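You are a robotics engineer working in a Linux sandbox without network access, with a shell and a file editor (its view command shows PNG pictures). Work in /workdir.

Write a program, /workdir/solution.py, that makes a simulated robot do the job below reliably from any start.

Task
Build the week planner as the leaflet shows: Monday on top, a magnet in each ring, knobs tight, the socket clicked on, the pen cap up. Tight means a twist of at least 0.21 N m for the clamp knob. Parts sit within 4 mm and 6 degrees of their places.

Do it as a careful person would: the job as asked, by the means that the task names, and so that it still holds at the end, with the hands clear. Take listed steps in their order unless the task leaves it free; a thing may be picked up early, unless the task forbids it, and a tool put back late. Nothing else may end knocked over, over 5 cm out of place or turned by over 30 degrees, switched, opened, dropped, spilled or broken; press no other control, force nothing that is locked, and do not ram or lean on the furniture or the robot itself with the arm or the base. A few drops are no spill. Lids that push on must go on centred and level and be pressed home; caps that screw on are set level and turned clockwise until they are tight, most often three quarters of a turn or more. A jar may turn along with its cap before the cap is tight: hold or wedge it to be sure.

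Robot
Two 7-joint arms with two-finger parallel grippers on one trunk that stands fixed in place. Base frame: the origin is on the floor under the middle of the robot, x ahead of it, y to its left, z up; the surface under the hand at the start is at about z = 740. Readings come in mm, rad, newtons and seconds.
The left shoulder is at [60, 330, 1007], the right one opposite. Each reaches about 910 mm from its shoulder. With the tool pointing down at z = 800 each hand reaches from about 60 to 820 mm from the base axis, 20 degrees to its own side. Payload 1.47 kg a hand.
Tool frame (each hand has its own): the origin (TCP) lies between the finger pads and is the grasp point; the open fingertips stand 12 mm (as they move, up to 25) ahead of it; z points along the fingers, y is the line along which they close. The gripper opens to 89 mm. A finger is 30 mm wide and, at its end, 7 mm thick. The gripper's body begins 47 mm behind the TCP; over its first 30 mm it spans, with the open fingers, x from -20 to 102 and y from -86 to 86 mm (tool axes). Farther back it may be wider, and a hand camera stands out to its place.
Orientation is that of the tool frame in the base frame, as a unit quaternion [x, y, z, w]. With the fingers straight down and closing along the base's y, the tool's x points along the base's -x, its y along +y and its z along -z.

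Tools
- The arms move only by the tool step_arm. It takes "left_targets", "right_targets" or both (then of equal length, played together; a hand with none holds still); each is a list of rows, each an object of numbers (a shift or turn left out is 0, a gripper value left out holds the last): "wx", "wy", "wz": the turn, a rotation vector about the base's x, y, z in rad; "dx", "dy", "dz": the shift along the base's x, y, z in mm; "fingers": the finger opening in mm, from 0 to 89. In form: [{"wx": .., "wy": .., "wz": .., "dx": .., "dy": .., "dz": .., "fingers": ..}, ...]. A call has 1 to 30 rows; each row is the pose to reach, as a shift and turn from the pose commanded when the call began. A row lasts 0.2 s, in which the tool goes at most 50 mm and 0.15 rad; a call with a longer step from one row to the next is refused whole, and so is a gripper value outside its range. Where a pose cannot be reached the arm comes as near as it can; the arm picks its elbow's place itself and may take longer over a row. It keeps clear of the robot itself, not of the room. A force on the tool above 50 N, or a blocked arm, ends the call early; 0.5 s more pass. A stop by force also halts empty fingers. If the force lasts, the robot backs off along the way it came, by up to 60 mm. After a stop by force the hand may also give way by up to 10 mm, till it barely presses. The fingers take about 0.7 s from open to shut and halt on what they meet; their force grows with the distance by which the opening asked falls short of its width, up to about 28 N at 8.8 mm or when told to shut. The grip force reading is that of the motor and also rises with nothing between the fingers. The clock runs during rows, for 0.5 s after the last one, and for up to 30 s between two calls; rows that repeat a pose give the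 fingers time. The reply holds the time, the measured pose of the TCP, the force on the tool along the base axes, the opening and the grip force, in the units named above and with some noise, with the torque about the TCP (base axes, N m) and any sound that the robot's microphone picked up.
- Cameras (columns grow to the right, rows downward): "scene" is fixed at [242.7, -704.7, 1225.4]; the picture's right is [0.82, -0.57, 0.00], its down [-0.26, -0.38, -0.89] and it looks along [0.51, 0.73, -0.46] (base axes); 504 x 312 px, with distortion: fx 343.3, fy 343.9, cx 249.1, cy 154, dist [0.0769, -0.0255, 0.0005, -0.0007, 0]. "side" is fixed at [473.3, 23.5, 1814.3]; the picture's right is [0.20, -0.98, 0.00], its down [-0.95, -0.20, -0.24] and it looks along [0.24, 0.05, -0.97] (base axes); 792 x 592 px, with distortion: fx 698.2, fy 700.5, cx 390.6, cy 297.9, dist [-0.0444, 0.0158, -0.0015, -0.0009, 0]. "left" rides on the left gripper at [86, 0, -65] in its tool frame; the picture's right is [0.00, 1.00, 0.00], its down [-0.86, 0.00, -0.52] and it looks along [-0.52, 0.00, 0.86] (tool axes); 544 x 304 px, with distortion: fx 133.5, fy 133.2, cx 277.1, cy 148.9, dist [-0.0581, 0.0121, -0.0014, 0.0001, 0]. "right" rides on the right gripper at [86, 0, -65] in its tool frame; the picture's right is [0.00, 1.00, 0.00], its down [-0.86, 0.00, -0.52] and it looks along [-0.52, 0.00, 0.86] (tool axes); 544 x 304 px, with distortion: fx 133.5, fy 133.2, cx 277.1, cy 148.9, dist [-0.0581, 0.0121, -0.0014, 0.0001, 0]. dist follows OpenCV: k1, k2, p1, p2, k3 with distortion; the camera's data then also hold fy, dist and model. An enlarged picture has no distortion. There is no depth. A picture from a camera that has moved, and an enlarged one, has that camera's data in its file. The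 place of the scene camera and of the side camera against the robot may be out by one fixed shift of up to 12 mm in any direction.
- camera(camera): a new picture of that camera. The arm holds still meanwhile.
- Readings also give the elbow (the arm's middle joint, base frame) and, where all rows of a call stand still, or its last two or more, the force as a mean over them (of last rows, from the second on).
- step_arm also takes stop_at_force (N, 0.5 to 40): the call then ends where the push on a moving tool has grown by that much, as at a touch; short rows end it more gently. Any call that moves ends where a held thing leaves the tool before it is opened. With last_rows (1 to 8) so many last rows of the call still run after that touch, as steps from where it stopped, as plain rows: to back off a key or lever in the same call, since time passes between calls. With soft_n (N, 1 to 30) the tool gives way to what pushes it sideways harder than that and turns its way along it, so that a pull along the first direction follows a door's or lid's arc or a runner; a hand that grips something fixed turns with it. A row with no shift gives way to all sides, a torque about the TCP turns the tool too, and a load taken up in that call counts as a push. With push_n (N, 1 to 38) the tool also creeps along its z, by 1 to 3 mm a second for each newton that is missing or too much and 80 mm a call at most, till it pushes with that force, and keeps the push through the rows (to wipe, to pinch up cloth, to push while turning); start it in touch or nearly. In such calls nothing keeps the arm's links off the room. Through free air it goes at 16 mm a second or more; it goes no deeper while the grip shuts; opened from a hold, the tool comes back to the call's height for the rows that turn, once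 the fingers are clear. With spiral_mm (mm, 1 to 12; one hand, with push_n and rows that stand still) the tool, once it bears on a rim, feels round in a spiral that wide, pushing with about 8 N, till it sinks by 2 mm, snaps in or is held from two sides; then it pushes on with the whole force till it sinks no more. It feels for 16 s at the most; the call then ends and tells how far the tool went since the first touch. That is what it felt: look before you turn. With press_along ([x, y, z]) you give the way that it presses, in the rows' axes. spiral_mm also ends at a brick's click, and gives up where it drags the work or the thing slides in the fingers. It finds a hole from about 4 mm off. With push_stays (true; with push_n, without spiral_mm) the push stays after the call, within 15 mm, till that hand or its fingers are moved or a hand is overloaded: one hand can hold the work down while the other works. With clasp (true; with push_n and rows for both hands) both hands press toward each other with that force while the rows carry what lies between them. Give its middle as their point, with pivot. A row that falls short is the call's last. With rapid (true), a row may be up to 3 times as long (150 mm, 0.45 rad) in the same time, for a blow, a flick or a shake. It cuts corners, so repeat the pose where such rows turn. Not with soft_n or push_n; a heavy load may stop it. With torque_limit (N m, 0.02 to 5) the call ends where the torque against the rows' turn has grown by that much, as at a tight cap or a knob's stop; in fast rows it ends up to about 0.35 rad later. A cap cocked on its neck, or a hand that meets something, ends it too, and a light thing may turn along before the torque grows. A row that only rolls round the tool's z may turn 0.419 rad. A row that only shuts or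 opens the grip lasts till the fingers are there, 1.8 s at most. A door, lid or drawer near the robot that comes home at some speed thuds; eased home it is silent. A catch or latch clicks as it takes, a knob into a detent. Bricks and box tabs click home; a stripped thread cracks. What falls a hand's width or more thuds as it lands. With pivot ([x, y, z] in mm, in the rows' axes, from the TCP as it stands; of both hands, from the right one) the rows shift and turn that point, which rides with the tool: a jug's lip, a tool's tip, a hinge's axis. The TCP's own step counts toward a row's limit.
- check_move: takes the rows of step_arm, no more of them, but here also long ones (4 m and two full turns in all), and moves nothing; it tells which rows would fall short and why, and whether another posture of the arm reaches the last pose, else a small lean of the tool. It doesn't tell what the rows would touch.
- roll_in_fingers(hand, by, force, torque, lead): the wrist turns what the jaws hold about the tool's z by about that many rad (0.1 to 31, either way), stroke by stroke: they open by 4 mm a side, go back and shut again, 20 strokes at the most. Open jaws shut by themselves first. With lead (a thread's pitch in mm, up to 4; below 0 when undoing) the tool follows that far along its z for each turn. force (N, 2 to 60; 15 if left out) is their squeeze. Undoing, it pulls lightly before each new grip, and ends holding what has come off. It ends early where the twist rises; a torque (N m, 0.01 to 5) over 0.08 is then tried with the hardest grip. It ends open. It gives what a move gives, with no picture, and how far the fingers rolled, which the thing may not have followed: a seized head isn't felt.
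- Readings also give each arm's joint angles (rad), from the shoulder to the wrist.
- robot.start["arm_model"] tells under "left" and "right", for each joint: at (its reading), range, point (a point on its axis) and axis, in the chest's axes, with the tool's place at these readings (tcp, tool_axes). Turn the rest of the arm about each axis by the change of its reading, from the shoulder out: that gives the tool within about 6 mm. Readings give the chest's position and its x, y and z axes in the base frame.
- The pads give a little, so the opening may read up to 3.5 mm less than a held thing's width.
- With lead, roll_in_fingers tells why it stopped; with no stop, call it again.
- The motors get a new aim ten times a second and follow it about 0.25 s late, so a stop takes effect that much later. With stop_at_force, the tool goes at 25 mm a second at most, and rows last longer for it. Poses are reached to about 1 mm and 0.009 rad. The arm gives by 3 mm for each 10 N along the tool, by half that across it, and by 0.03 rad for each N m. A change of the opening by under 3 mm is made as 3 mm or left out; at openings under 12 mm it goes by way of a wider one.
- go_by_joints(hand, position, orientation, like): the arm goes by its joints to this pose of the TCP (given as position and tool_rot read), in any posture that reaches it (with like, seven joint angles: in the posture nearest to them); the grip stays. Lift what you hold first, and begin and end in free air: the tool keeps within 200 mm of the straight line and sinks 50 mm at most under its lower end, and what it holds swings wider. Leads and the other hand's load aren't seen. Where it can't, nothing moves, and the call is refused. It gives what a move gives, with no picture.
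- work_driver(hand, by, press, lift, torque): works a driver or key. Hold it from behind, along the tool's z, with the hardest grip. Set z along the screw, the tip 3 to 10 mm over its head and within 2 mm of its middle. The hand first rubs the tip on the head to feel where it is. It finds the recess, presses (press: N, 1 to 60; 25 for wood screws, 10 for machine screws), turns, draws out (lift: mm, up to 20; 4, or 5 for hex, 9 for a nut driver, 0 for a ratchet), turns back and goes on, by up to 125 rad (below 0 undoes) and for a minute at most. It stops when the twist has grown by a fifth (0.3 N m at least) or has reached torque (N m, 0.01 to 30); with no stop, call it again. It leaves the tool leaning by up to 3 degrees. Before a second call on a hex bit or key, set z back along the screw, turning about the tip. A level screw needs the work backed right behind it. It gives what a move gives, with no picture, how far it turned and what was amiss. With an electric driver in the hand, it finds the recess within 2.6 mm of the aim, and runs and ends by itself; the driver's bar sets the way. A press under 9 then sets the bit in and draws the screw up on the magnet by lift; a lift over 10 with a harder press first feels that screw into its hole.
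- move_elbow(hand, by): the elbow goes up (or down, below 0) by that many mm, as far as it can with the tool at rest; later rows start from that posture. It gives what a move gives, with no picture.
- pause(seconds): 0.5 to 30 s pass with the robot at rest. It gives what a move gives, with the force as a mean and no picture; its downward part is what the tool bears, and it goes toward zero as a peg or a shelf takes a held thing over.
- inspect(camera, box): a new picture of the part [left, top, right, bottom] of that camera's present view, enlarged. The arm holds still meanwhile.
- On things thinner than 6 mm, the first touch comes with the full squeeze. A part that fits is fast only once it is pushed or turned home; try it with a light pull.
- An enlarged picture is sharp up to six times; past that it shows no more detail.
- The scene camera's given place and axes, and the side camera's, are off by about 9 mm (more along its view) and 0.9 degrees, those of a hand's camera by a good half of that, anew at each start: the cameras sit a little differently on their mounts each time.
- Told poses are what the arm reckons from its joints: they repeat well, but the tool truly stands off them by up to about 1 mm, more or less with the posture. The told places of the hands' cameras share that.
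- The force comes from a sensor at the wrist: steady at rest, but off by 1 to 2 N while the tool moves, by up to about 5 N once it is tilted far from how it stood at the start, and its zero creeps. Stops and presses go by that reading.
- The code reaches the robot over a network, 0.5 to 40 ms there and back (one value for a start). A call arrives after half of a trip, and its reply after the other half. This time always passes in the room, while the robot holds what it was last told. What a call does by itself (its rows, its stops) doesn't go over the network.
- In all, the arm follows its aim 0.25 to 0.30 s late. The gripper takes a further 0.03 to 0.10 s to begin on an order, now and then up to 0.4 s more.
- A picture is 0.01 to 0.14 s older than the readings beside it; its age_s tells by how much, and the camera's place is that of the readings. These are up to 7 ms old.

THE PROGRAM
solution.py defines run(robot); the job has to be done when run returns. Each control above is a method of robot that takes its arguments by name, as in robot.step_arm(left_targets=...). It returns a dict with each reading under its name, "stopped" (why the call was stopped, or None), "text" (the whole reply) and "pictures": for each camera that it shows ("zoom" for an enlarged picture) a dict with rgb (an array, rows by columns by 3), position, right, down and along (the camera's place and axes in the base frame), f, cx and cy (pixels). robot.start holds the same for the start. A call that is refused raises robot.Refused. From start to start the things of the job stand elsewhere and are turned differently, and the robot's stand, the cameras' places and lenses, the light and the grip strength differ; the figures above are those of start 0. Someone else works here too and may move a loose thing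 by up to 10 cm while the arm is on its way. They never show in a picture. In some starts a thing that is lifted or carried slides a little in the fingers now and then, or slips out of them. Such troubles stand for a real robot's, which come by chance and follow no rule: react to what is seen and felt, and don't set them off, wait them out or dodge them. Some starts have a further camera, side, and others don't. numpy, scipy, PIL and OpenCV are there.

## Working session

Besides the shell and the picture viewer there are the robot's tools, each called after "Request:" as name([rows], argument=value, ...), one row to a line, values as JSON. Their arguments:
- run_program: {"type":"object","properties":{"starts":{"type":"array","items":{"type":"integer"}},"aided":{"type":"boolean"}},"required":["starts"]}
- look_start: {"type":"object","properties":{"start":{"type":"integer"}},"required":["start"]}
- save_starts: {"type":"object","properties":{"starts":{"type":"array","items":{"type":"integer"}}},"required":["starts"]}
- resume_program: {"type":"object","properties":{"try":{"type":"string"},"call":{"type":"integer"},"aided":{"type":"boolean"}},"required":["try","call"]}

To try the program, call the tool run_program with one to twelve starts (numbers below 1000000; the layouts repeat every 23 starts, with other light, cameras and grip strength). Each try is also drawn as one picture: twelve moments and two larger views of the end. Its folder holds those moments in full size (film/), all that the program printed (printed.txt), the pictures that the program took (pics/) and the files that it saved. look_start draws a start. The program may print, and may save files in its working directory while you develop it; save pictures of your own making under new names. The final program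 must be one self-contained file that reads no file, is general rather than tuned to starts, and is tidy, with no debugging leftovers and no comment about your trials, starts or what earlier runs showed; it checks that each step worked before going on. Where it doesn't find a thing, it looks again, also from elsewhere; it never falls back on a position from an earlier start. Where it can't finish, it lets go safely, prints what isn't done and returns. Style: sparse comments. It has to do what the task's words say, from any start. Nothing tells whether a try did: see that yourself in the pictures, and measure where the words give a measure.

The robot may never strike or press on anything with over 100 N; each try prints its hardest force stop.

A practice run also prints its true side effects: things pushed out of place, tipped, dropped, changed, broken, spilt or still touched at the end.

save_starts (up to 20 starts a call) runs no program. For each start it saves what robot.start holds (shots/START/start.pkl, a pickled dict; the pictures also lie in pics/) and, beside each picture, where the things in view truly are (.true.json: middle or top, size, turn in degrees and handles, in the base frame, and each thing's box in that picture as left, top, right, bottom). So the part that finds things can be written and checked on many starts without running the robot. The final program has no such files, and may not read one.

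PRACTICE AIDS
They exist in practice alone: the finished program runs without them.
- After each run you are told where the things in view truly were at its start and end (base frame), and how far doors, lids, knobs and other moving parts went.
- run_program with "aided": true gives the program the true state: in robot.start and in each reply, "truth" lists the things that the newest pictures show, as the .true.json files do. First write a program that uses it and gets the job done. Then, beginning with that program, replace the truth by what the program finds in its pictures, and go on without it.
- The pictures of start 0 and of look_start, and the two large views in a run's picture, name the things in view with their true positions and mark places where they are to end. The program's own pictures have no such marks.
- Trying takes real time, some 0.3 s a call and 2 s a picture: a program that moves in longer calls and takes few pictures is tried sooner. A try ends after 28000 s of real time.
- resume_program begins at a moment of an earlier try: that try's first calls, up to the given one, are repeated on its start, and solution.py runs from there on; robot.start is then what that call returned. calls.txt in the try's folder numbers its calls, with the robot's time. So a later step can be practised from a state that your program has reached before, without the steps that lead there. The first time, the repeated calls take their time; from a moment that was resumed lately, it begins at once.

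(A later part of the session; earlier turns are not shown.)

```bash
cd /workdir && ls && wc -l src/* && cat build.sh mk.sh ev.sh mg.sh
```

```text
bak
build.sh
cfg.json
cfg.py
core0.py
core1.py
d2.sh
dev.py
dims.py
dry.py
dry_hooks.py
ed.py
ev.sh
fitbase.py
fitbase2.py
fitfinger.py
kin.py
last.sh
layouts.pkl
lib.py
mg.sh
mk.sh
mklay.py
mont.py
p2.sh
pics
pics.py
probes
runs
shots
show.py
slides.py
solution.py
sq
src
start0
t1.py
t10.py
t11.py
t12.py
t13.py
t14.py
t15.py
t16.py
t2.py
t20.py
t21.py
t22.py
t23.py
t24.py
t25.py
t3.py
t4.py
t5.py
t6.py
t7.py
t8.py
t9.py
tmp
   198 src/a_geometry.py
   160 src/b_arm.py
   200 src/c_vision.py
   232 src/d_kit.py
   337 src/e_motion.py
   133 src/f_survey.py
   145 src/g_plan.py
   509 src/h_handling.py
   284 src/i_job.py
  2198 total
#!/bin/bash
# usage: build.sh [extra dev files...]
cd /workdir
cat src/*.py "$@" > solution.py
(cd /workdir/tmp && python3 -c "import runpy; runpy.run_path('/workdir/solution.py')['run']") && wc -l solution.py
#!/bin/bash
# mk.sh [@run:call] "stmt"... : dev build with the steps inlined (EXTRA=probe files)
cd /workdir; python3 cfg.py "$@"; echo "CFG = $(python3 -c "import json;print(json.load(open('cfg.json')))")" > tmp/cfg_inline.py
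./build.sh probes/log.py probes/drop.py probes/p19.py $EXTRA tmp/cfg_inline.py
#!/bin/bash
# ev.sh [n runs] [width] : notable events of the newest runs
for k in $(seq ${1:-2} -1 1); do /workdir/last.sh ${2:-150} . $k | grep '^/\|DROPPED\|TROUBLE\|EXAMINE\|FAILED\|CRASH\|END\|MAGNET\|REFUSED\|left the tool\|MISSING\|socket [0-9]' | grep -v 'stopped on its way' | sed 's/; the commanded pose.*//; s/go_by_joints\|step_arm//'; done
#!/bin/bash
grep -hE "MAGNET|TROUBLE|CRASH|~.*force" -A1 runs/$1*/dev.txt | grep -E "MAGNET|TROUBLE|CRASH|~.*force|see magnet" | cut -c1-330 | ./sq | sed 's/^[^ ]* //;s/ s 0.*mm [0-9.]* d/ d/;s/see magnet \[[0-9]*\]\(.*\]\) \[.*/@\1/;s/base true/b/;s/ t0$//;s/MAGNET//' | tr '\n' '#' | sed 's/#@/ |/g' | tr '#' '\n'
```

```bash
cd /workdir && cat src/i_job.py
```

```text
# ---------------------------------------------------------------- the job

KNOB_TORQUE, MAGNET_PRESS, SOCKET_PRESS = 0.3, 1.2, 40.0
MAGNET_GOES = ((2.4, 0.25), (2.6, 0.22), (2.8, 0.18), (3.0, 0.12), (3.3, 0.1), (3.7, 0.05), (4.0, 0.05))
SIDES = (('right', 1), ('left', -1))


class Job(Handler):
    def __init__(self, robot):
        super().__init__(Room(robot))
        self.base, self.rail = Part('base', base_kind()), Part('head rail', rail_kind())
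        self.posts = self.several('post', post_kind(), 2)
        self.strips = [Part(f'{day} strip', strip_kind(colour)) for day, colour in DAYS.items()]
        self.knobs, self.magnets = self.several('knob', knob_kind(), 2), self.several('magnet', magnet_kind(), 5)
        self.eraser, self.socket = Part('eraser', eraser_kind()), Part('socket', socket_kind())
        self.pen = Part('pen', pen_kind())
        self.rings = {}
        self.room.parts = [self.base, self.rail, *self.posts, *self.strips, self.pen, self.socket, *self.magnets,
                           self.eraser, *self.knobs]

    @staticmethod
    def several(name, kind, count):
        return [Part(name, kind) for _ in range(count)]

    def place_base(self):
        """Draws the base near and squares it, so that both hands reach all of the finished planner."""
        base = self.base
        small = [*self.magnets, *self.knobs, self.socket, self.eraser]
        fixed = Boxes.join([self.room.boxes([base, *small]), self.room.fixtures['rack'], self.room.fixtures['leaflet']])
        zone = Boxes.spanning([(-140, 140), (-66, 60), (0, 40)])

        def in_the_way(T):
            return [part for part in small if part.pose is not None and zone.at(T).clearance(part.boxes) < 10]

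        def cost(T):
            squeeze = 30 - base.shape.boxes.at(T).clearance(fixed)
            stretch = max(np.hypot(T[0, 3] - 40, abs(T[1, 3]) + 210) - 644, 0)
            return len(in_the_way(T)) + abs(T[0, 3] - 624) / 30 + abs(T[1, 3]) / 80 + (squeeze / 12) ** 2 + stretch

        goal = min((frame((x, y, TABLE), about(Z, -90)) for x in range(616, 641, 8) for y in range(-20, 130, 8)), key=cost)
        self.reserved = Boxes.spanning([(-150, 150), (-75, 200), (0, 40)]).at(goal)
        for part in in_the_way(goal):
            self.move_aside(part)
        spot = Spot([goal], 35 * Z)
        if not Planner(self.room, base).direct(self.here(base), spot):
            ways = [(base.centre[0] - 690) * np.array([-1, slope, 0]) for slope in (0, -0.2, 0.2, -0.4, 0.4)]
            way = max(ways, key=lambda way: min(base.boxes.at(frame(s * way)).clearance(fixed, 20) for s in (0.3, 0.6, 1)))
            self.reserved = Boxes.join([self.reserved, zone.at(base.pose)])
            for part in in_the_way(shifted(base.pose, way)):
                self.move_aside(part)
            self.rake(way)
        self.set_down(base, self.bring(base, spot))

    def rake(self, way):
        """Drags the base nearer with the fingertips hooked behind its ridge."""
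        base, opening = self.base, 60
        for pitch, arm in itertools.product((30, 40, 50), self.room.arms):
            R, behind = tool_axes(90, pitch), 45 + 13 * np.tan(np.radians(pitch))
            hook = frame((0, behind, RIDGE_TOP - 13) - R @ (-16, 0, fingertip(opening)), R)
            tool, obstacles = base.pose @ hook, arm.obstacles()
            poses = [shifted(tool, 50 * Z), tool, shifted(tool, way)]
            if gripper_boxes(opening).at(tool).clearance(obstacles) > 2 and len(arm.postures(poses, obstacles)[1]):
                self.make_way(arm.other, base.centre)
                arm.travel(poses[0], poses[1:], opening=opening)
                self.look_at(arm, base)
                if not arm.line(base.pose @ hook, 5, stop_at_force=6):
                    arm.shift(way, 8, stop_at_force=20)
                arm.shift(5 * base.pose[:3, 1])
                arm.shift(50 * Z)
                base.put(shifted(base.pose, way))
                return self.survey()
        raise Trouble('the base is out of reach')

    def site(self, x, y, z, R=np.eye(3)):
        return self.base.pose @ frame((x, y, z), R)

    def fit_in(self, part, goal, depth, **options):
        if part.is_at(goal, 3):
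            return part.put(part.pose, self.base)
        berth = self.insert(part, goal, depth, **options)
        self.let_go(part, berth, self.base)
        self.confirm(berth.arm.other, part)

    def stand_post(self, side):
        goal = self.site(side * HOLE_X, RIDGE_Y, POST_FOOT, about(Z, 90 + 90 * side))
        self.fit_in(self.nearest(self.posts, goal[:3, 3]), goal, RIDGE_TOP - POST_FOOT)

    def slide_strip(self, level):
        height = RIDGE_TOP + level * STRIP_HEIGHT
        self.fit_in(self.strips[level], self.site(0, RIDGE_Y, height), POST_FOOT + POST_BODY - height)

    def lay_rail(self):
        self.fit_in(self.rail, self.site(0, RIDGE_Y, POST_FOOT + POST_BODY), POST_LENGTH - POST_BODY)

    def screw_knob(self, side):
        """Sets a knob on its stud, centres the fingers on it and turns it till it is tight."""
        goal = self.site(side * STUD_X, RIDGE_Y, RAIL_TOP)
        knob, depth = self.nearest(self.knobs, goal[:3, 3]), POST_FOOT + POST_LENGTH - RAIL_TOP
        berth = self.insert(knob, goal, depth, lambda hold: hold.tool[2, 2] < -0.999, slack=depth - 3.5)
        arm = berth.arm
        self.park(arm.other)
        knob.put(knob.pose, self.base)
        arm.grip(berth.opening)
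        axis = Sighting(knob.kind, knob.pose, [self.view_of(arm, knob)], (1.5, 1.5, 0.3, 0.3, 0.3, 0)).pose[:2, 3]
        knob.put(berth.pose, self.base)
        for _ in range(9):
            centred = frame((*axis, goal[2, 3] + 5 + fingertip(30)), tool_axes(heading(arm.aim[:3, 0]), 0))
            arm.line(centred, 5, stop_at_force=8)
            reply = self.room.call('roll_in_fingers', hand=arm.hand, by=8.5, torque=KNOB_TORQUE, lead=1.25)['text']
            arm.aim = arm.pose
            if 'rose to the torque' in reply or 'shut on nothing' in reply:
                break
        self.let_go(knob, berth, self.base)
        if 'shut on nothing' in reply:
            knob.put(None)
            raise Trouble('the knob has fallen off')
        if 'rose to the torque' not in reply:
            raise DeadEnd('the knob does not get tight')
        self.confirm(arm, knob)

    def nearest(self, parts, point):
        loose = [part for part in parts if part.pose is not None and not part.rides(self.base)]
        if not loose:
            raise Trouble(f'no {parts[0].name} is to be seen')
        return min(loose, key=lambda part: np.linalg.norm(part.centre - point))

    def find_rings(self):
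        """Looks at the planner from the front for where the rings are printed."""
        arm, faces = self.room.left, [placed(strip.pose, strip.kind.inner[:20]) for strip in self.strips]
        self.make_way(arm.other, self.base.centre)
        self.watch(arm, np.vstack(faces), self.base.pose[:3, 1], self.strips)
        view = self.view_on_site(arm, None, np.vstack([grown(strip, strip.pose, 15) for strip in self.strips]))
        places = np.arange(-85, 85, 0.5)
        centres = np.array([[(x, -3, STRIP_HEIGHT / 2 + z) for x in places] for z in np.arange(-2, 2.1, 0.5)])
        for level, strip in enumerate(self.strips):
            def light(radius):
                points = placed(strip.pose, circle(radius, 0)[:, [0, 2, 1]] + centres.reshape(-1, 1, 3))
                return sample(view.image, view.project(points)).sum(2)

            contrast = np.percentile(np.minimum(light(10), light(14)) / light(12), 35, axis=1)
            contrast = contrast.reshape(centres.shape[:2]).max(0) - 1
            x = places[contrast.argmax()]
            if contrast.max() < 0.02 + contrast[np.abs(places - x) > 4].max():
                raise Trouble(f'the ring on the {strip.name} is not to be seen')
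            self.rings[level] = frame((x, -3, STRIP_HEIGHT / 2), about(X, 90))
        for level, strip in enumerate(self.strips):
            strip.shape.loop(placed(self.rings[level], circle(12, 0)), -Y).done()

    def stick_magnet(self, level):
        """Sets a magnet on its ring; one that settles off the middle is plucked off and set again."""
        strip, ring = self.strips[level], self.strips[level].pose @ self.rings[level]
        magnet, out, around = self.nearest(self.magnets, ring[:3, 3]), ring[:3, 2], placed(ring, circle(70, 0))
        spot = Spot([ring @ spin for spin in magnet.kind.spins[6::12]], 35 * out, lambda hold: hold.tool[2, 2] < -0.95)
        berth = self.bring(magnet, spot)
        arm, seat = berth.arm, inverse(strip.pose) @ berth.pose
        for allowed, least in MAGNET_GOES:
            for tries_left in reversed(range(30)):
                self.follow_base(arm, magnet, around)
                clings = self.touch_on(magnet, strip.pose @ seat)
                if clings or not tries_left:
                    break
                arm.shift(9 * out, 30)
                arm.shift(21 * out)
            magnet.put(strip.pose @ seat, self.base)
            arm.grip(berth.opening)
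            views, ring = [self.follow_base(arm, magnet, around)], strip.pose @ self.rings[level]
            sighting = Sighting(magnet.kind, ring, views, (3, 3, 0.7, 0.5, 0.5, 0), ring[:3, :3])
            seen, miss = sighting.quality > least, flattened((sighting.pose - ring)[:3, 3], out)
            magnet.put(shifted(magnet.pose, (ring - magnet.pose)[:3, 3] + seen * miss), self.base)
            if seen and np.linalg.norm(miss) < allowed:
                return arm.line(backed(arm.aim), 20)
            seat = inverse(strip.pose) @ shifted(strip.pose @ seat, -0.6 * np.clip(miss, -3, 3) * (seen and clings))
            self.pluck(magnet, berth)
        raise DeadEnd('the magnet does not stay in its ring')

    @staticmethod
    def touch_on(magnet, seat):
        """Takes a held magnet to its strip on a rising line; tells whether it clings, so that the strip hangs on it."""
        magnet.check_held()
        arm, out, seated = magnet.carrier, seat[:3, 2], seat @ inverse(magnet.offset)
        arm.line(shifted(seated, 7 * out - 1.8 * Z), 8, stop_at_force=3)
        rest = arm.weigh()[0]
        for distance in np.arange(5.5, -6, -0.8):
            arm.line(shifted(seated, distance * out + np.clip(1.2 - 0.6 * distance, -1.8, 2.5) * Z))
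            force = arm.wrench[0] - rest
            if force @ out > MAGNET_PRESS or force[2] < -0.5:
                break
        arm.shift(0.6 * Z + 0.8 * out * (force @ out > 0.5))
        force = arm.wrench[0] - rest
        if force[2] < -0.4 - max(force @ out, 0):
            return True
        arm.shift(-0.8 * out)
        return False

    def pluck(self, magnet, berth):
        """Takes hold of a magnet on the planner again and jerks it off."""
        arm, out = berth.arm, magnet.pose[:3, 2]
        arm.shift(flattened((magnet.pose @ magnet.hold.tool - arm.aim)[:3, 3], out), 5, stop_at_force=5)
        arm.grip(4)
        if not magnet.hold.fits(arm.width):
            self.let_go(magnet, berth)
            magnet.put(None)
            raise Trouble('the magnet has fallen off')
        magnet.put(magnet.pose, arm)
        arm.shift(9 * out, 30)
        arm.shift(21 * out)

    def stow_eraser(self):
        self.fit_in(self.eraser, self.site(*POCKET, POCKET_FLOOR), PLATE_TOP - POCKET_FLOOR)

    def fit_socket(self):
        socket, goal, snaps = self.socket, self.site(*SOCKET_STUD, PLATE_TOP), self.room.snaps
        if not socket.is_at(goal, 8):
            berth = self.insert(socket, goal, 8, slack=7.3)
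            if self.room.snaps == snaps and (socket.pose - goal)[2, 3] < 2:
                berth.arm.shift(berth.spot.lift, 8)
                socket.regrip(socket.pose @ socket.kind.lookalikes[1])
                raise Trouble('the socket is upside down')
            self.let_go(socket, berth, self.base)
        self.confirm(self.click_socket(), socket)

    def click_socket(self):
        """Presses the socket home with a fingertip on either side of its rim; tells which arm did."""
        top, opening, snaps = self.site(*SOCKET_STUD, SOCKET_TOP), 15, self.room.snaps
        for pitch, roll, arm in itertools.product((15, 25, 35), (0, 180), self.room.arms[::-1]):
            R = tool_axes(90, pitch) @ about(Z, roll)
            edge = np.array([16 if roll else -16, 0, fingertip(opening)])
            tool, obstacles = top @ frame(-R @ edge, R), arm.obstacles([self.socket])
            poses = [backed(shifted(tool, 15 * Z), 40), shifted(tool, 15 * Z), shifted(tool, -10 * Z)]
            if gripper_boxes(opening).at(tool).clearance(obstacles) > 8 and len(arm.postures(poses, obstacles)[1]):
                break
        else:
            raise DeadEnd('no hand can press on the socket')
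        self.make_way(arm.other, top[:3, 3])
        arm.travel(poses[0], poses[1:], opening=opening)
        arm.line(poses[1], 10)
        rest = arm.weigh()[0]
        arm.line(tool, 3, stop_at_force=4)
        for _ in range(45):
            force, height = arm.wrench[0] - rest, (arm.pose - tool)[2, 3]
            home = self.room.snaps > snaps or force[2] > SOCKET_PRESS and height < 1.5
            if home or force[2] > SOCKET_PRESS or height < -5:
                break
            arm.shift(np.r_[0.15 * force[:2], -1.5])
        arm.line(poses[1], 5)
        arm.line(poses[0])
        arm.grip(60)
        if height < -5:
            self.socket.put(None)
        if not home:
            raise Trouble('the socket has not clicked on')
        return arm

    def stand_pen(self):
        self.fit_in(self.pen, self.site(*SOCKET_STUD, PEN_FLOOR), SOCKET_TOP - PEN_FLOOR)

    def steps(self):
        yield 'finding the parts', self.start
        yield 'placing the base', self.place_base
        yield from ((f'the {name} post', self.stand_post, side) for name, side in SIDES)
        yield from ((f'the {day} strip', self.slide_strip, level) for level, day in enumerate(DAYS))
        yield 'the head rail', self.lay_rail
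        yield from ((f'the {name} knob', self.screw_knob, side) for name, side in SIDES)
        yield 'finding the rings', self.find_rings
        yield from ((f'the {day} magnet', self.stick_magnet, level) for level, day in reversed(list(enumerate(DAYS))))
        yield 'the eraser', self.stow_eraser
        yield 'the socket', self.fit_socket
        yield 'the pen', self.stand_pen


def run(robot):
    job = Job(robot)
    steps = list(job.steps())
    try:
        while steps:
            job.attempt(*steps[0][1:])
            steps.pop(0)
        print('The week planner is built.')
    except (Trouble, DeadEnd) as reason:
        print(f'Stopped, as {reason}. Not done: ' + ', '.join(name for name, *_ in steps) + '.')
    finally:
        job.stand_clear()
```

```bash
cd /workdir && cat src/h_handling.py
```

```text
# ---------------------------------------------------------------- looking, taking and setting down

STATIONS = (('left', 600, 340), ('right', 610, -300), ('right', 600, 30))
SPARE_STATIONS = (('left', 520, 560), ('right', 520, -540), ('left', 520, 150), ('right', 690, -380), ('right', 520, -140))
WORK_AREA = (-600, 715)
RETRIES = 8
ABOVE_RIM = 25.0
SEARCH = ((0, 0), (0, 1.8), (0, -1.8), (1.8, 0), (-1.8, 0), (0, 3.5), (0, -3.5), (3.5, 0), (-3.5, 0))
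RELAY_POINTS = ((540, 0), (540, -200), (540, 200), (620, -480), (620, 520), (480, -330), (480, 330))


def grown(part, T, margin):
    low, high = part.shape.low - margin, part.shape.high + margin
    return placed(T, list(itertools.product(*zip(low, high))))


class Handler:
    """Keeps track of the parts and moves them about."""

    def __init__(self, room):
        self.room, self.edge, self.reserved = room, None, Boxes.join([])
        self.surveys, self.handled = 0, None

    def start(self):
        for arm in self.room.arms:
            for x, y in ((600, 330), (640, 470), (680, 200)):
                arm.travel(frame((x, y * arm.side, TABLE + 250), tool_axes(0, 30)))
                if arm.calibrate() > 0.6:
                    break
            else:
                raise Trouble(f'the {arm.hand} camera does not show its fingers clearly')
            view = arm.picture()
            ground = np.array([(x, y, TABLE) for x in range(520, 860, 8) for y in range(-560, 560, 8)])
            arm.white = np.median(view.values(view.image, ground[view.sees(ground)]), 0) / TABLE_COLOUR
        self.survey()

    def overview(self, stations):
        views = []
        for hand, x, y in stations:
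            arm, y = getattr(self.room, hand), y + (0, 0, 50, -50)[self.surveys % 4]
            try:
                self.make_way(arm.other, np.array([x, y, TABLE + 280]))
                arm.travel(frame((x, y, TABLE + 280), tool_axes(0, 30)), opening=89)
            except Trouble:
                continue
            tall = self.room.boxes([part for part in self.room.parts if part.carrier is None])
            for near, far in ((x - 110, x + 220), (x + 190, x + 520)):
                view = arm.picture([(near, y - 290, TABLE), (far, y + 290, TABLE)])
                views.append(view.block(Boxes.join([view.blockers, tall])))
        return views

    def survey(self):
        """Finds the loose parts that are not where they were, from further stations if need be."""
        views = self.overview(STATIONS)
        if self.edge is None:
            chart = Map(views)
            self.edge = chart.table_edge()
            self.room.fixtures.update(leaflet=chart.leaflet(), rack=chart.rack(self.edge))
        former = {part: part.pose for part in self.room.parts if part.carrier is None}
        lost = [part for part in former if part is self.handled or part.pose is None or self.gone(part, views)]
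        for part in lost:
            part.put(None)
        if not self.identify(lost, former, views):
            self.identify(lost, former, views + self.overview(SPARE_STATIONS))
        for part in lost:
            part.put(former[part] if part.pose is None else part.pose)
        self.surveys += 1

    def gone(self, part, views):
        sighting = self.sight(part.kind, part.pose, views)
        return sighting.fit.count > 10 and (sighting.quality < 0.25 or not part.is_at(sighting.pose, 6))

    def identify(self, parts, former, views):
        """Looks for those of the parts whose places are unknown; tells whether all were found."""
        chart = Map(views)
        ground = np.stack(np.broadcast_arrays(chart.XS[:, None], chart.YS, TABLE + 1), -1)
        behind = self.room.fixtures['leaflet'].distances(ground.reshape(-1, 3)).min(0, initial=99) < 5
        allowed = ~behind.reshape(ground.shape[:2]) & (ground[..., 0] > self.edge) & (np.abs(ground[..., 1]) < 700)
        for kind in dict.fromkeys(part.kind for part in parts if part.pose is None):
            alike = [part for part in self.room.parts if part.kind is kind]
            guesses = [guess for up in kind.ups for guess in chart.guesses(kind, up, allowed, len(alike) + 2)]
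            sightings = [(merit, self.sight(kind, self.supported(kind, T), views)) for merit, T in guesses]
            for merit, sighting in sorted(sightings, key=lambda s: -s[0] / 2 - s[1].quality):
                part, least = next((part for part in alike if part.pose is None), None), 0.35 if self.surveys else 0.53
                if part and merit / 2 + sighting.quality > least and self.vacant(kind, sighting.pose):
                    likely = frame(R=about(Z, -90)) if former[part] is None else former[part]
                    pose = min((sighting.pose @ flip for flip in kind.lookalikes), key=lambda T: gap(T, likely)[1])
                    sigma = (4, 4, 0.3, 0, 0, 2)
                    part.put(Sighting(kind, pose, sighting.views, sigma).best_lookalike(sigma).pose)
                    if self.surveys and (part is self.handled or not part.is_at(likely, 6)):
                        self.examine(part)
        return all(part.pose is not None for part in parts)

    def vacant(self, kind, T):
        """Tells whether a part could be at T; once things have fallen, it may lie on others, or across its like."""
        boxes, long = kind.shape.boxes.at(T), T[:3, :3] @ kind.long
        for other in self.room.parts:
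            if other.pose is not None and other.boxes.clearance(boxes) < -5:
                across = kind.slender and other.kind.slender and abs(long @ other.pose[:3, :3] @ other.kind.long) < 0.97
                if not self.surveys or other.kind.colour == kind.colour and not across:
                    return False
        return self.room.fixtures['leaflet'].clearance(boxes) > -8

    def examine(self, part):
        """Measures a part that may have fallen anyhow in three close views, and forgets it if they do not show it."""
        kind, guess, views = part.kind, part.pose, []
        arm = self.room.left if part.centre[1] > self.room.parts[0].centre[1] else self.room.right
        self.make_way(arm.other, part.centre)
        for line in unit(np.array([(1, 1, -1.3), (1, 0, -3), (1, -1, -1.3)])):
            with contextlib.suppress(Trouble):
                self.watch(arm, placed(guess, kind.inner), 2 * line, [part], dips=(45, 70))
                views.append(self.view_of(arm, part, 80 if kind.slender else 35, shade=0.9 if kind.colour == 'light' else 0.4))
        if views:
            sighting = fallen_sighting(kind, guess, views, self.edge + 3, self.room.random)
            part.put(None)
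            part.put(sighting.pose if sighting.quality > 0.3 and self.vacant(kind, sighting.pose) else None)

    def supported(self, kind, T):
        """A pose on the table, raised if the part lies in the rack or in its cradle."""
        foot = np.r_[placed(T, kind.shape.middle)[:2], TABLE]
        in_rack = self.room.fixtures['rack'].distances(foot[None]).min(initial=9) < 1
        return shifted(T, max(in_rack * RACK_FLOOR, kind.cradle) * Z)

    @staticmethod
    def sight(kind, T, views, sigma=(5, 5, 0.5, 0, 0, 4)):
        corners = placed(T, kind.shape.corners[::3])

        def sharpness(view):
            return view.sees(corners).mean() ** 3 * view.f / np.sum((view.eye - corners.mean(0)) ** 2)

        return Sighting(kind, T, sorted(views, key=sharpness)[-2:], sigma)

    def make_way(self, arm, point, distance=330):
        """Sends an idle arm off to its own side if it is near the point."""
        if not arm.load and (arm.body().distances(point[None]).min() < distance - 120 or arm.pose[1, 3] * arm.side < 200):
            self.park(arm)

    def park(self, arm):
        places = ((430, 520, 270, 20), (480, 480, 320, 45), (520, 440, 300, 70))
        if not any(arm.reach(frame((x, y * arm.side, TABLE + z), tool_axes(0, pitch))) for x, y, z, pitch in places):
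            raise Trouble(f'the {arm.hand} arm cannot get out of the way')

    def view_of(self, arm, part, margin=12, shade=0.4):
        view, fixtures = arm.picture(grown(part, part.pose, margin)), self.room.fixtures
        view.shade = shade
        return view.block(Boxes.join([view.blockers, self.room.boxes([part]), fixtures['rack'], fixtures['leaflet']]))

    def look_at(self, arm, part):
        """Measures a part where it lies or is held; fails if it is no longer there."""
        view, kind, held = self.view_of(arm, part, 18), part.kind, isinstance(part.carrier, Arm)
        sigma = (1.5, 1.5, 1.5, 0.5, 0.5, 0.5) if held else (4, 4, 1, 0.2, 0.2, 3)
        sighting = Sighting(kind, part.pose, [view], sigma).or_slid(sigma)
        if held and sighting.quality < 0.45:
            return
        if sighting.quality < 0.3:
            raise Trouble(f'the {part.name} is not where it was')
        doubtful = sighting.marks and sighting.mismatch > 0.3
        best = sighting.best_lookalike(np.array(sigma) / 2, 0.15) if doubtful else sighting
        sunk = 0 if held else (part.centre - placed(best.pose, part.shape.middle))[2]
        part.put(shifted(best.pose, sunk * Z), part.carrier)
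        if best is not sighting:
            raise Trouble(f'the {part.name} lies another way round')

    def look_in_hand(self, arm, part):
        """Follows how the part slides in the fingers by comparing looks; fails if it has slipped out."""
        part.check_held()
        tool, views, kind = arm.pose, [self.view_of(arm, part)], part.kind
        grasp = tool[:3, :3], tool[:3, 3]
        if part.looks is None:
            sighting = Sighting(kind, part.pose, views, (1.5, 0.3, 0.7, 0.2, 0.4, 0.3), *grasp)
            across = tool[:3, 0] @ (placed(sighting.pose, part.shape.middle) - part.centre)
            part.put(shifted(part.pose, across * tool[:3, 0] * (not kind.slender)), arm)
            part.looks = inverse(tool) @ sighting.pose
            return
        former, wide = tool @ part.looks, (3, 0.2, 3, 0.2, 3, 0.2)
        same = Sighting(kind, former, views, (0.5, 0.2, 0.5, 0.2, 0.3, 0.2), *grasp)
        moved = Sighting(kind, former, views, wide, *grasp).or_slid(wide)
        if moved.fit.score > max(same.fit.score + 0.15, 0.3) and moved.quality > same.quality:
            part.regrip(moved.pose @ inverse(former) @ part.pose)
            part.looks = inverse(tool) @ moved.pose

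    def watch(self, arm, points, line, skip, avoid=(), dips=(12, 27, 45)):
        """Takes a free hand to where its camera sees the points, as nearly along the line as may be."""
        centre, distance = (points.min(0) + points.max(0)) / 2, 150 + 0.35 * np.linalg.norm(np.ptp(points, axis=0))
        screens = Boxes.join([arm.other.body(), self.room.boxes(skip)])
        obstacles, hand, stands = Boxes.join([arm.obstacles(), *avoid]), gripper_boxes(89), []
        for yaw, dip, lean, far in itertools.product(range(-100, 101, 20), dips, (15, 35), (1, 1.3)):
            sight, R = about(Z, yaw) @ about(Y, dip) @ X, tool_axes(yaw, 121 - dip - lean)
            T = frame(centre - far * distance * sight - R @ arm.mount[:3, 3], R)
            cost = far / 3 + yaw * arm.side / 900 + max(TABLE + 120 - T[2, 3], 0) / 150
            stands.append((cost - abs(sight @ line) - 1.5 * arm.sees_from(T, points, screens), T))
        fit = (T for _, T in sorted(stands, key=lambda stand: stand[0])
               if hand.at(T).clearance(obstacles) > 25 and arm.postures([T], obstacles, 10)[1].min(initial=99) < 5)
        if not any(arm.reach(T, opening=89, avoid=avoid) for T in itertools.islice(fit, 6)):
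            raise Trouble(f'the {arm.hand} hand has nowhere to watch from')

    def view_on_site(self, arm, part, points, least=0.48):
        """A view of the part whose camera pose is trued up by what it shows of the planner so far."""
        base, built = self.room.parts[0], Shape(2.5)
        for other in self.room.parts:
            if other is base or other.rides(base) and other is not part:
                built.include(other.shape, inverse(base.pose) @ other.pose)
        view = arm.picture(points)
        hands, view.shade = view.blockers, 0.4
        loose = self.room.boxes([other for other in self.room.parts if other is base or other.rides(base) and other is not part])
        fit = Fit([(built.done(), view.block(Boxes.join([hands, loose])))], base.pose, (2, 2, 2, 0.3, 0.3, 0.4), pivot=points.mean(0))
        if fit.score < least:
            raise Trouble('the base is not where it was')
        view.pose = base.pose @ inverse(fit.pose) @ view.pose
        return view.block(Boxes.join([hands, self.room.boxes([part])]))

    def follow_base(self, arm, part, points):
        """Takes a view on site and notes from it how the planner has shifted on the table."""
        base, view, centre = self.room.parts[0], self.view_on_site(arm, part, points, 0.3), points.mean(0)
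        drift = arm.pose @ arm.mount @ inverse(view.pose)
        drift = shifted(turned(np.eye(4), about(Z, heading(drift[:3, 0])), centre), flattened(placed(drift, centre) - centre, Z))
        base.put(drift @ base.pose)
        view.pose = drift @ view.pose
        return view

    def line_up(self, part, seat):
        """Measures how a held part stands to the rim of its seat; the fingers hide so much of a short one that it takes both cameras."""
        arm, kind, ends = part.carrier, part.kind, grown(part, seat, 20)
        tool, points = arm.pose, np.vstack([grown(part, part.pose, 15), ends, ends - 20 * Z])
        views = [self.view_on_site(arm.other, part, points)]
        if not kind.slender:
            with contextlib.suppress(Trouble):
                views.append(self.view_on_site(arm, part, points))
        sigma, grasp = (3, 0.5, 3, 0.3, 2, 0.3), (tool[:3, :3], tool[:3, 3])
        best = Sighting(kind, part.pose, views, sigma, *grasp).or_slid(sigma)
        for angle in (8, -8, 16, -16, 24, -24):
            if best.quality < 0.4:
                other = Sighting(kind, turned(part.pose, about(tool[:3, 1], angle), tool[:3, 3]), views, sigma, *grasp)
                best = other if other.quality > max(best.quality + 0.1, 0.4) else best
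        if best.marks and best.mismatch > 0.3:
            best = best.best_lookalike(np.array(sigma) / 4, 0.15)
        change = gap(best.pose, part.pose)
        if best.quality > 0.3:
            part.regrip(best.pose)
            part.looks = None
        return change[0] < 8 and change[1] < 5 if best.quality > 0.3 else not kind.slender

    def confirm(self, arm, part):
        """Checks that a part sits where it was put."""
        sigma = (2, 2, 2, 1, 1, 1)
        sighting = Sighting(part.kind, part.pose, [self.view_on_site(arm, part, grown(part, part.pose, 30))], sigma)
        if sighting.quality < 0.25 or np.linalg.norm(placed(sighting.pose, part.shape.middle) - part.centre) > 4:
            part.put(part.pose)
            raise Trouble(f'the {part.name} is not in its place')

    def take(self, part, leg):
        berth, giver, self.handled = leg.take, part.carrier, part
        arm, hold = berth.arm, berth.hold
        if not isinstance(giver, Arm):
            part.put(berth.pose, giver)
            self.make_way(arm.other, part.centre)
        tool = part.pose @ berth.grasp
        arm.travel(backed(tool), [tool, shifted(tool, berth.spot.lift)], leg.like, berth.opening)
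        self.look_at(arm, part)
        tool = part.pose @ berth.grasp
        if arm.line(backed(tool, 35)) or arm.line(tool, 5, stop_at_force=8):
            arm.line(backed(tool))
            raise Trouble(f'something is in the way of the {part.name}')
        arm.grip(max(hold.width - 12, 0))
        if not hold.fits(arm.width) or arm.width > hold.width + 2.5:
            arm.grip(berth.opening)
            arm.line(backed(tool))
            raise Trouble(f'the {part.name} is not between the fingers')
        part.put(arm.pose @ inverse(hold.tool), arm)
        part.hold, part.looks = hold, None
        self.look_in_hand(arm, part)
        if isinstance(giver, Arm):
            giver.grip(min(giver.width + 16, 89))
            giver.line(backed(giver.aim))
            self.park(giver)
        else:
            arm.shift(berth.spot.lift, 15)
        self.look_in_hand(arm, part)

    def carry(self, part, berth):
        """Brings the held part to where its straight way into the spot begins."""
        arm = berth.arm
        tool = berth.pose @ inverse(part.offset)
        self.make_way(arm.other, tool[:3, 3])
        arm.travel(shifted(tool, berth.spot.lift), [tool, berth.spot.way_out(tool)])
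        self.look_in_hand(arm, part)

    def bring(self, part, goal):
        """Carries the part to just before the goal, changing the hold on the way if need be."""
        if part.pose is None:
            raise Trouble(f'the {part.name} is not to be seen')
        if isinstance(part.carrier, Arm):
            berth = Planner(self.room, part).berth(part.carrier, part.hold, goal)
            if berth:
                self.carry(part, berth)
                return berth
            self.put_away(part.carrier, part)
        for _ in range(4):
            planner, start = Planner(self.room, part), self.here(part)
            legs = planner.direct(start, goal)
            if not legs and part.kind.slender:
                legs = planner.handover(start, goal)
            if legs:
                for leg in legs:
                    self.take(part, leg)
                    self.carry(part, leg.leave)
                return legs[-1].leave
            if not planner.berths(start, 1):
                self.clear_round(part)
                continue
            yaws = (0, 90, 180, 270)[:1 if part.kind.round and part.pose[2, 2] > 0.9 else 4]
            legs = planner.relay(start, self.free_spots(part, RELAY_POINTS, part.kind.ups, yaws), goal)
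            if not legs and part.pose[2, 2] < -0.9:
                on_side = self.free_spots(part, RELAY_POINTS, part.kind.ups[1:], yaws)
                legs = next(filter(None, (planner.direct(start, stop) for stop in on_side)), [])
            if not legs:
                break
            self.take(part, legs[0])
            self.carry(part, legs[0].leave)
            self.set_down(part, legs[0].leave)
        raise Trouble(f'there is no way to bring the {part.name} to its place')

    def attempt(self, step, *arguments):
        """Runs a step; after a mishap it frees the hands, looks round again and repeats it."""
        for mishaps in itertools.count():
            try:
                if mishaps:
                    self.recover()
                return step(*arguments)
            except Trouble:
                if mishaps == RETRIES:
                    raise

    def recover(self):
        for arm in self.room.arms:
            self.free_hand(arm)
        self.survey()

    def free_hand(self, arm):
        """Puts down what the hand holds and draws it back from whatever is near."""
        for part in [part for part in self.room.parts if part.carrier is arm]:
            self.put_away(arm, part)
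        if arm.hand_boxes().at(arm.pose).clearance(arm.obstacles()) < 8:
            arm.line(backed(arm.aim), 10, stop_at_force=10)

    def stand_clear(self):
        for step, arm in itertools.product((self.free_hand, self.park), self.room.arms):
            with contextlib.suppress(Trouble):
                step(arm)

    def put_away(self, arm, part):
        """Sets a held part down wherever its hold allows."""
        if not part.hold.fits(arm.width):
            return part.put(None)
        planner, kind = Planner(self.room, part), part.kind
        near = [np.clip(part.centre[:2], (0, -450), (620, 450)), *RELAY_POINTS]
        for rise in (0, 5, 12, 24):
            for spot in self.free_spots(part, near, kind.ups, (0, 90, 45, 135)):
                for poses in (spot.poses, [T @ flip for T in spot.poses for flip in kind.lookalikes]):
                    berth = planner.berth(arm, part.hold, Spot([shifted(T, rise * Z) for T in poses]))
                    if berth:
                        self.carry(part, berth)
                        return self.set_down(part, berth)
        raise Trouble(f'there is no room to put the {part.name} down')

    def insert(self, part, goal, depth, suits=lambda hold: True, press=5.0, slack=3.0):
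        """Brings a part over a seat of this depth and lowers it in; where it catches on the rim, it tries round about."""
        spot, offsets = Spot([goal @ spin for spin in part.kind.spins], (depth + ABOVE_RIM) * Z, suits), list(SEARCH)
        for _ in range(3):
            berth = self.bring(part, spot)
            arm, goal, rim = berth.arm, berth.pose, shifted(berth.pose, depth * Z)
            lowered = arm.body().at(frame(-spot.lift))
            points = np.vstack([placed(T, part.kind.inner[:30]) for T in (part.pose, rim, goal)])
            line = arm.pose[:3, 1] * (1 if part.kind.slender else 0.2)
            self.watch(arm.other, points, line, [part], [lowered, lowered.at(frame(-HOVER * arm.pose[:3, 2]))])
            aside = unit(np.cross(Z, arm.pose[:3, 1]))
            while offsets and self.line_up(part, rim):
                across, along = offsets.pop(0)
                if self.lower(part, shifted(goal, across * aside + along * np.cross(aside, Z)), depth, press) < slack:
                    return berth
                arm.shift((goal[2, 3] - part.pose[2, 3]) * Z + spot.lift, 8)
                part.check_held()
            if not offsets:
                break
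        raise Trouble(f'the {part.name} does not go in')

    @staticmethod
    def lower(part, goal, depth, press):
        """Moves a held part to its seat in small steps, giving way sideways, till it bears; tells what is left to go."""
        arm, tool, up = part.carrier, goal @ inverse(part.offset), goal[:3, 2]
        arm.line(shifted(tool, (depth + ABOVE_RIM) * up), 10)
        rest, height, nudges = arm.weigh(), depth + 3, 0
        arm.line(shifted(tool, (depth + 4) * up), 5, stop_at_force=5)
        while height > -6:
            stopped = arm.line(shifted(tool, height * up), 4, stop_at_force=press + 3)
            force, torque = arm.wrench - rest
            push, reached = force @ up, (part.pose - goal)[:3, 3] @ up
            side = force - push * up
            if reached > 4.5 and (stopped or push > 3.5 or abs(torque @ tool[:3, 1]) > 0.25 and push > 1.2):
                if np.linalg.norm(side) < 0.5 or nudges == 4:
                    break
                tool, height, nudges = shifted(tool, 0.8 * unit(side)), reached - 0.3, nudges + 1
            elif stopped or push > press:
                break
            else:
                tool = shifted(tool, 0.2 * (side - np.clip(side, -0.6, 0.6)))
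                height -= 1 if height > depth - 6 or height < 4.5 else min(height - 4, 10)
        return (part.pose - goal)[:3, 3] @ up

    def clear_round(self, part):
        """Drags a flat part into the open, or moves aside the neighbour that keeps the fingers off a part."""
        if np.ptp(placed(part.pose, part.shape.corners)[:, 2]) < 10 and self.drag(part):
            return
        loose = [other for other in self.room.parts[1:] if other.carrier is None and other.pose is not None]
        for other in sorted(loose, key=lambda p: p.boxes.clearance(part.boxes, 99))[:4]:
            if other is not part and Planner(self.room, part, [other]).berths(self.here(part), 1):
                return self.move_aside(other, part.boxes)
        raise Trouble(f'the {part.name} is out of reach')

    def drag_ways(self, part):
        """Ways into the open for a flat part, first along its length and then nearer: the corner and the end."""
        fixtures, along = self.room.fixtures, part.pose[:3, :3] @ part.kind.long
        others = Boxes.join([fixtures['rack'], fixtures['leaflet'], self.room.boxes([part])])
        least, planner = min(part.boxes.clearance(others), 6) - 1.5, Planner(self.room, part)
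        ways = itertools.product(range(-300, 301, 20), range(-40, 200, 20))
        for slide, pull in sorted(ways, key=lambda way: np.abs(way).sum()):
            corner, end = slide * along, slide * along - pull * X
            offsets = [*np.linspace(0 * X, corner, 12), *np.linspace(corner, end, 6)]
            if (self.on_table(part, shifted(part.pose, end)) and part.boxes.at(frame(end)).clearance(others) > 15
                    and all(part.boxes.at(frame(offset)).clearance(others) > least for offset in offsets)
                    and planner.berths(Spot([shifted(part.pose, end + 20 * X)]), 1)):
                yield corner, end, offsets

    def drag(self, part):
        """Slides a flat part into the open with two fingertips pressed on its top; tells whether there was a way."""
        start, along, opening = part.pose, part.pose[:3, :3] @ part.kind.long, 70
        top = np.r_[part.centre[:2], placed(start, part.shape.corners)[:, 2].max()]
        ahead = heading(np.cross(along, Z)) % 180
        for corner, end, offsets in itertools.islice(self.drag_ways(part), 12):
            for pitch, yaw, arm in itertools.product((15, 30), (ahead, ahead - 180), self.room.arms):
                R = tool_axes(yaw, pitch)
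                tool, obstacles = frame(top - R @ (-16, 0, fingertip(opening)), R), arm.obstacles([part])
                poses = [shifted(tool, offset) for offset in (50 * Z, 0 * Z, corner, end, end + 50 * Z)]
                room = min(gripper_boxes(opening).at(shifted(tool, offset)).clearance(obstacles) for offset in offsets)
                if room > 2 and len(arm.postures(poses, obstacles, 10)[1]):
                    self.make_way(arm.other, top)
                    arm.travel(poses[0], poses[1:], opening=opening)
                    self.look_at(arm, part)
                    tool = part.pose @ inverse(start) @ tool
                    arm.line(shifted(tool, 8 * Z))
                    arm.line(shifted(tool, -5 * Z), 1, stop_at_force=7)
                    if not arm.shift(corner, 10):
                        arm.shift(end - corner, 10)
                    arm.shift(50 * Z)
                    part.put(shifted(part.pose, end))
                    self.look_at(arm, part)
                    return True
        return False

    def move_aside(self, part, away_from=None):
        planner, start = Planner(self.room, part), self.here(part)
        up = max(part.kind.ups, key=lambda v: abs(v @ part.pose[2, :3]))
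        up = up * np.sign(up @ part.pose[2, :3])
        yaw = heading(part.pose[:3, :3] @ part.kind.resting(up)[0, :3])
        near = [np.clip(part.centre[:2], (0, -450), (620, 450)), *RELAY_POINTS]
        for spot in self.free_spots(part, near, [up], [yaw], away_from):
            for leg in planner.direct(start, spot):
                self.take(part, leg)
                self.carry(part, leg.leave)
                return self.set_down(part, leg.leave)
        raise Trouble(f'the {part.name} cannot be moved aside')

    def let_go(self, part, berth, carrier=None):
        arm = berth.arm
        part.put(berth.pose, carrier)
        arm.grip(berth.opening)
        arm.line(berth.spot.way_out(arm.aim), 20)

    def set_down(self, part, berth):
        arm = berth.arm
        tool = berth.pose @ inverse(part.offset)
        if not arm.line(shifted(tool, 5 * Z), 5, stop_at_force=8):
            arm.line(shifted(tool, -1.5 * Z), 1, stop_at_force=6)
        self.let_go(part, berth)
        self.look_at(arm, part)

    def free_spots(self, part, near, ups, yaws, away_from=None):
        """Clear places on the table, nearest first to each of the given points in turn."""
        taken = Boxes.join([self.room.boxes([part]), self.reserved, self.room.fixtures['leaflet'],
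                            self.room.fixtures['rack'], away_from or self.reserved])
        grid = np.array([(x, y) for x in np.arange(self.edge + 40, 800, 20) for y in range(-560, 580, 20)])
        for (up, yaw), point in itertools.product(itertools.product(ups, yaws), near):
            for x, y in grid[np.argsort(np.linalg.norm(grid - point, axis=1))[:250]]:
                T = part.kind.resting(up, x, y, yaw)
                if self.on_table(part, T) and part.shape.boxes.at(T).clearance(taken) > 27:
                    yield Spot([T @ spin for spin in part.kind.spins])
                    break

    def on_table(self, part, T):
        x, y, _ = placed(T, part.shape.corners).T
        return x.min() > self.edge + 22 and y.min() > WORK_AREA[0] and y.max() < WORK_AREA[1]

    def here(self, part):
        """The spot where a part lies, with a lift that takes it out of any seat."""
        others = self.room.boxes([other for other in self.room.parts if other is part or other.rides(part)])
        lift = next((z for z in range(45, 200, 15) if part.boxes.at(frame(z * Z)).clearance(others) > 1), 45)
        return Spot([part.pose @ spin for spin in part.kind.spins], (lift + 10 * (lift > 45)) * Z, loose=True)
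```

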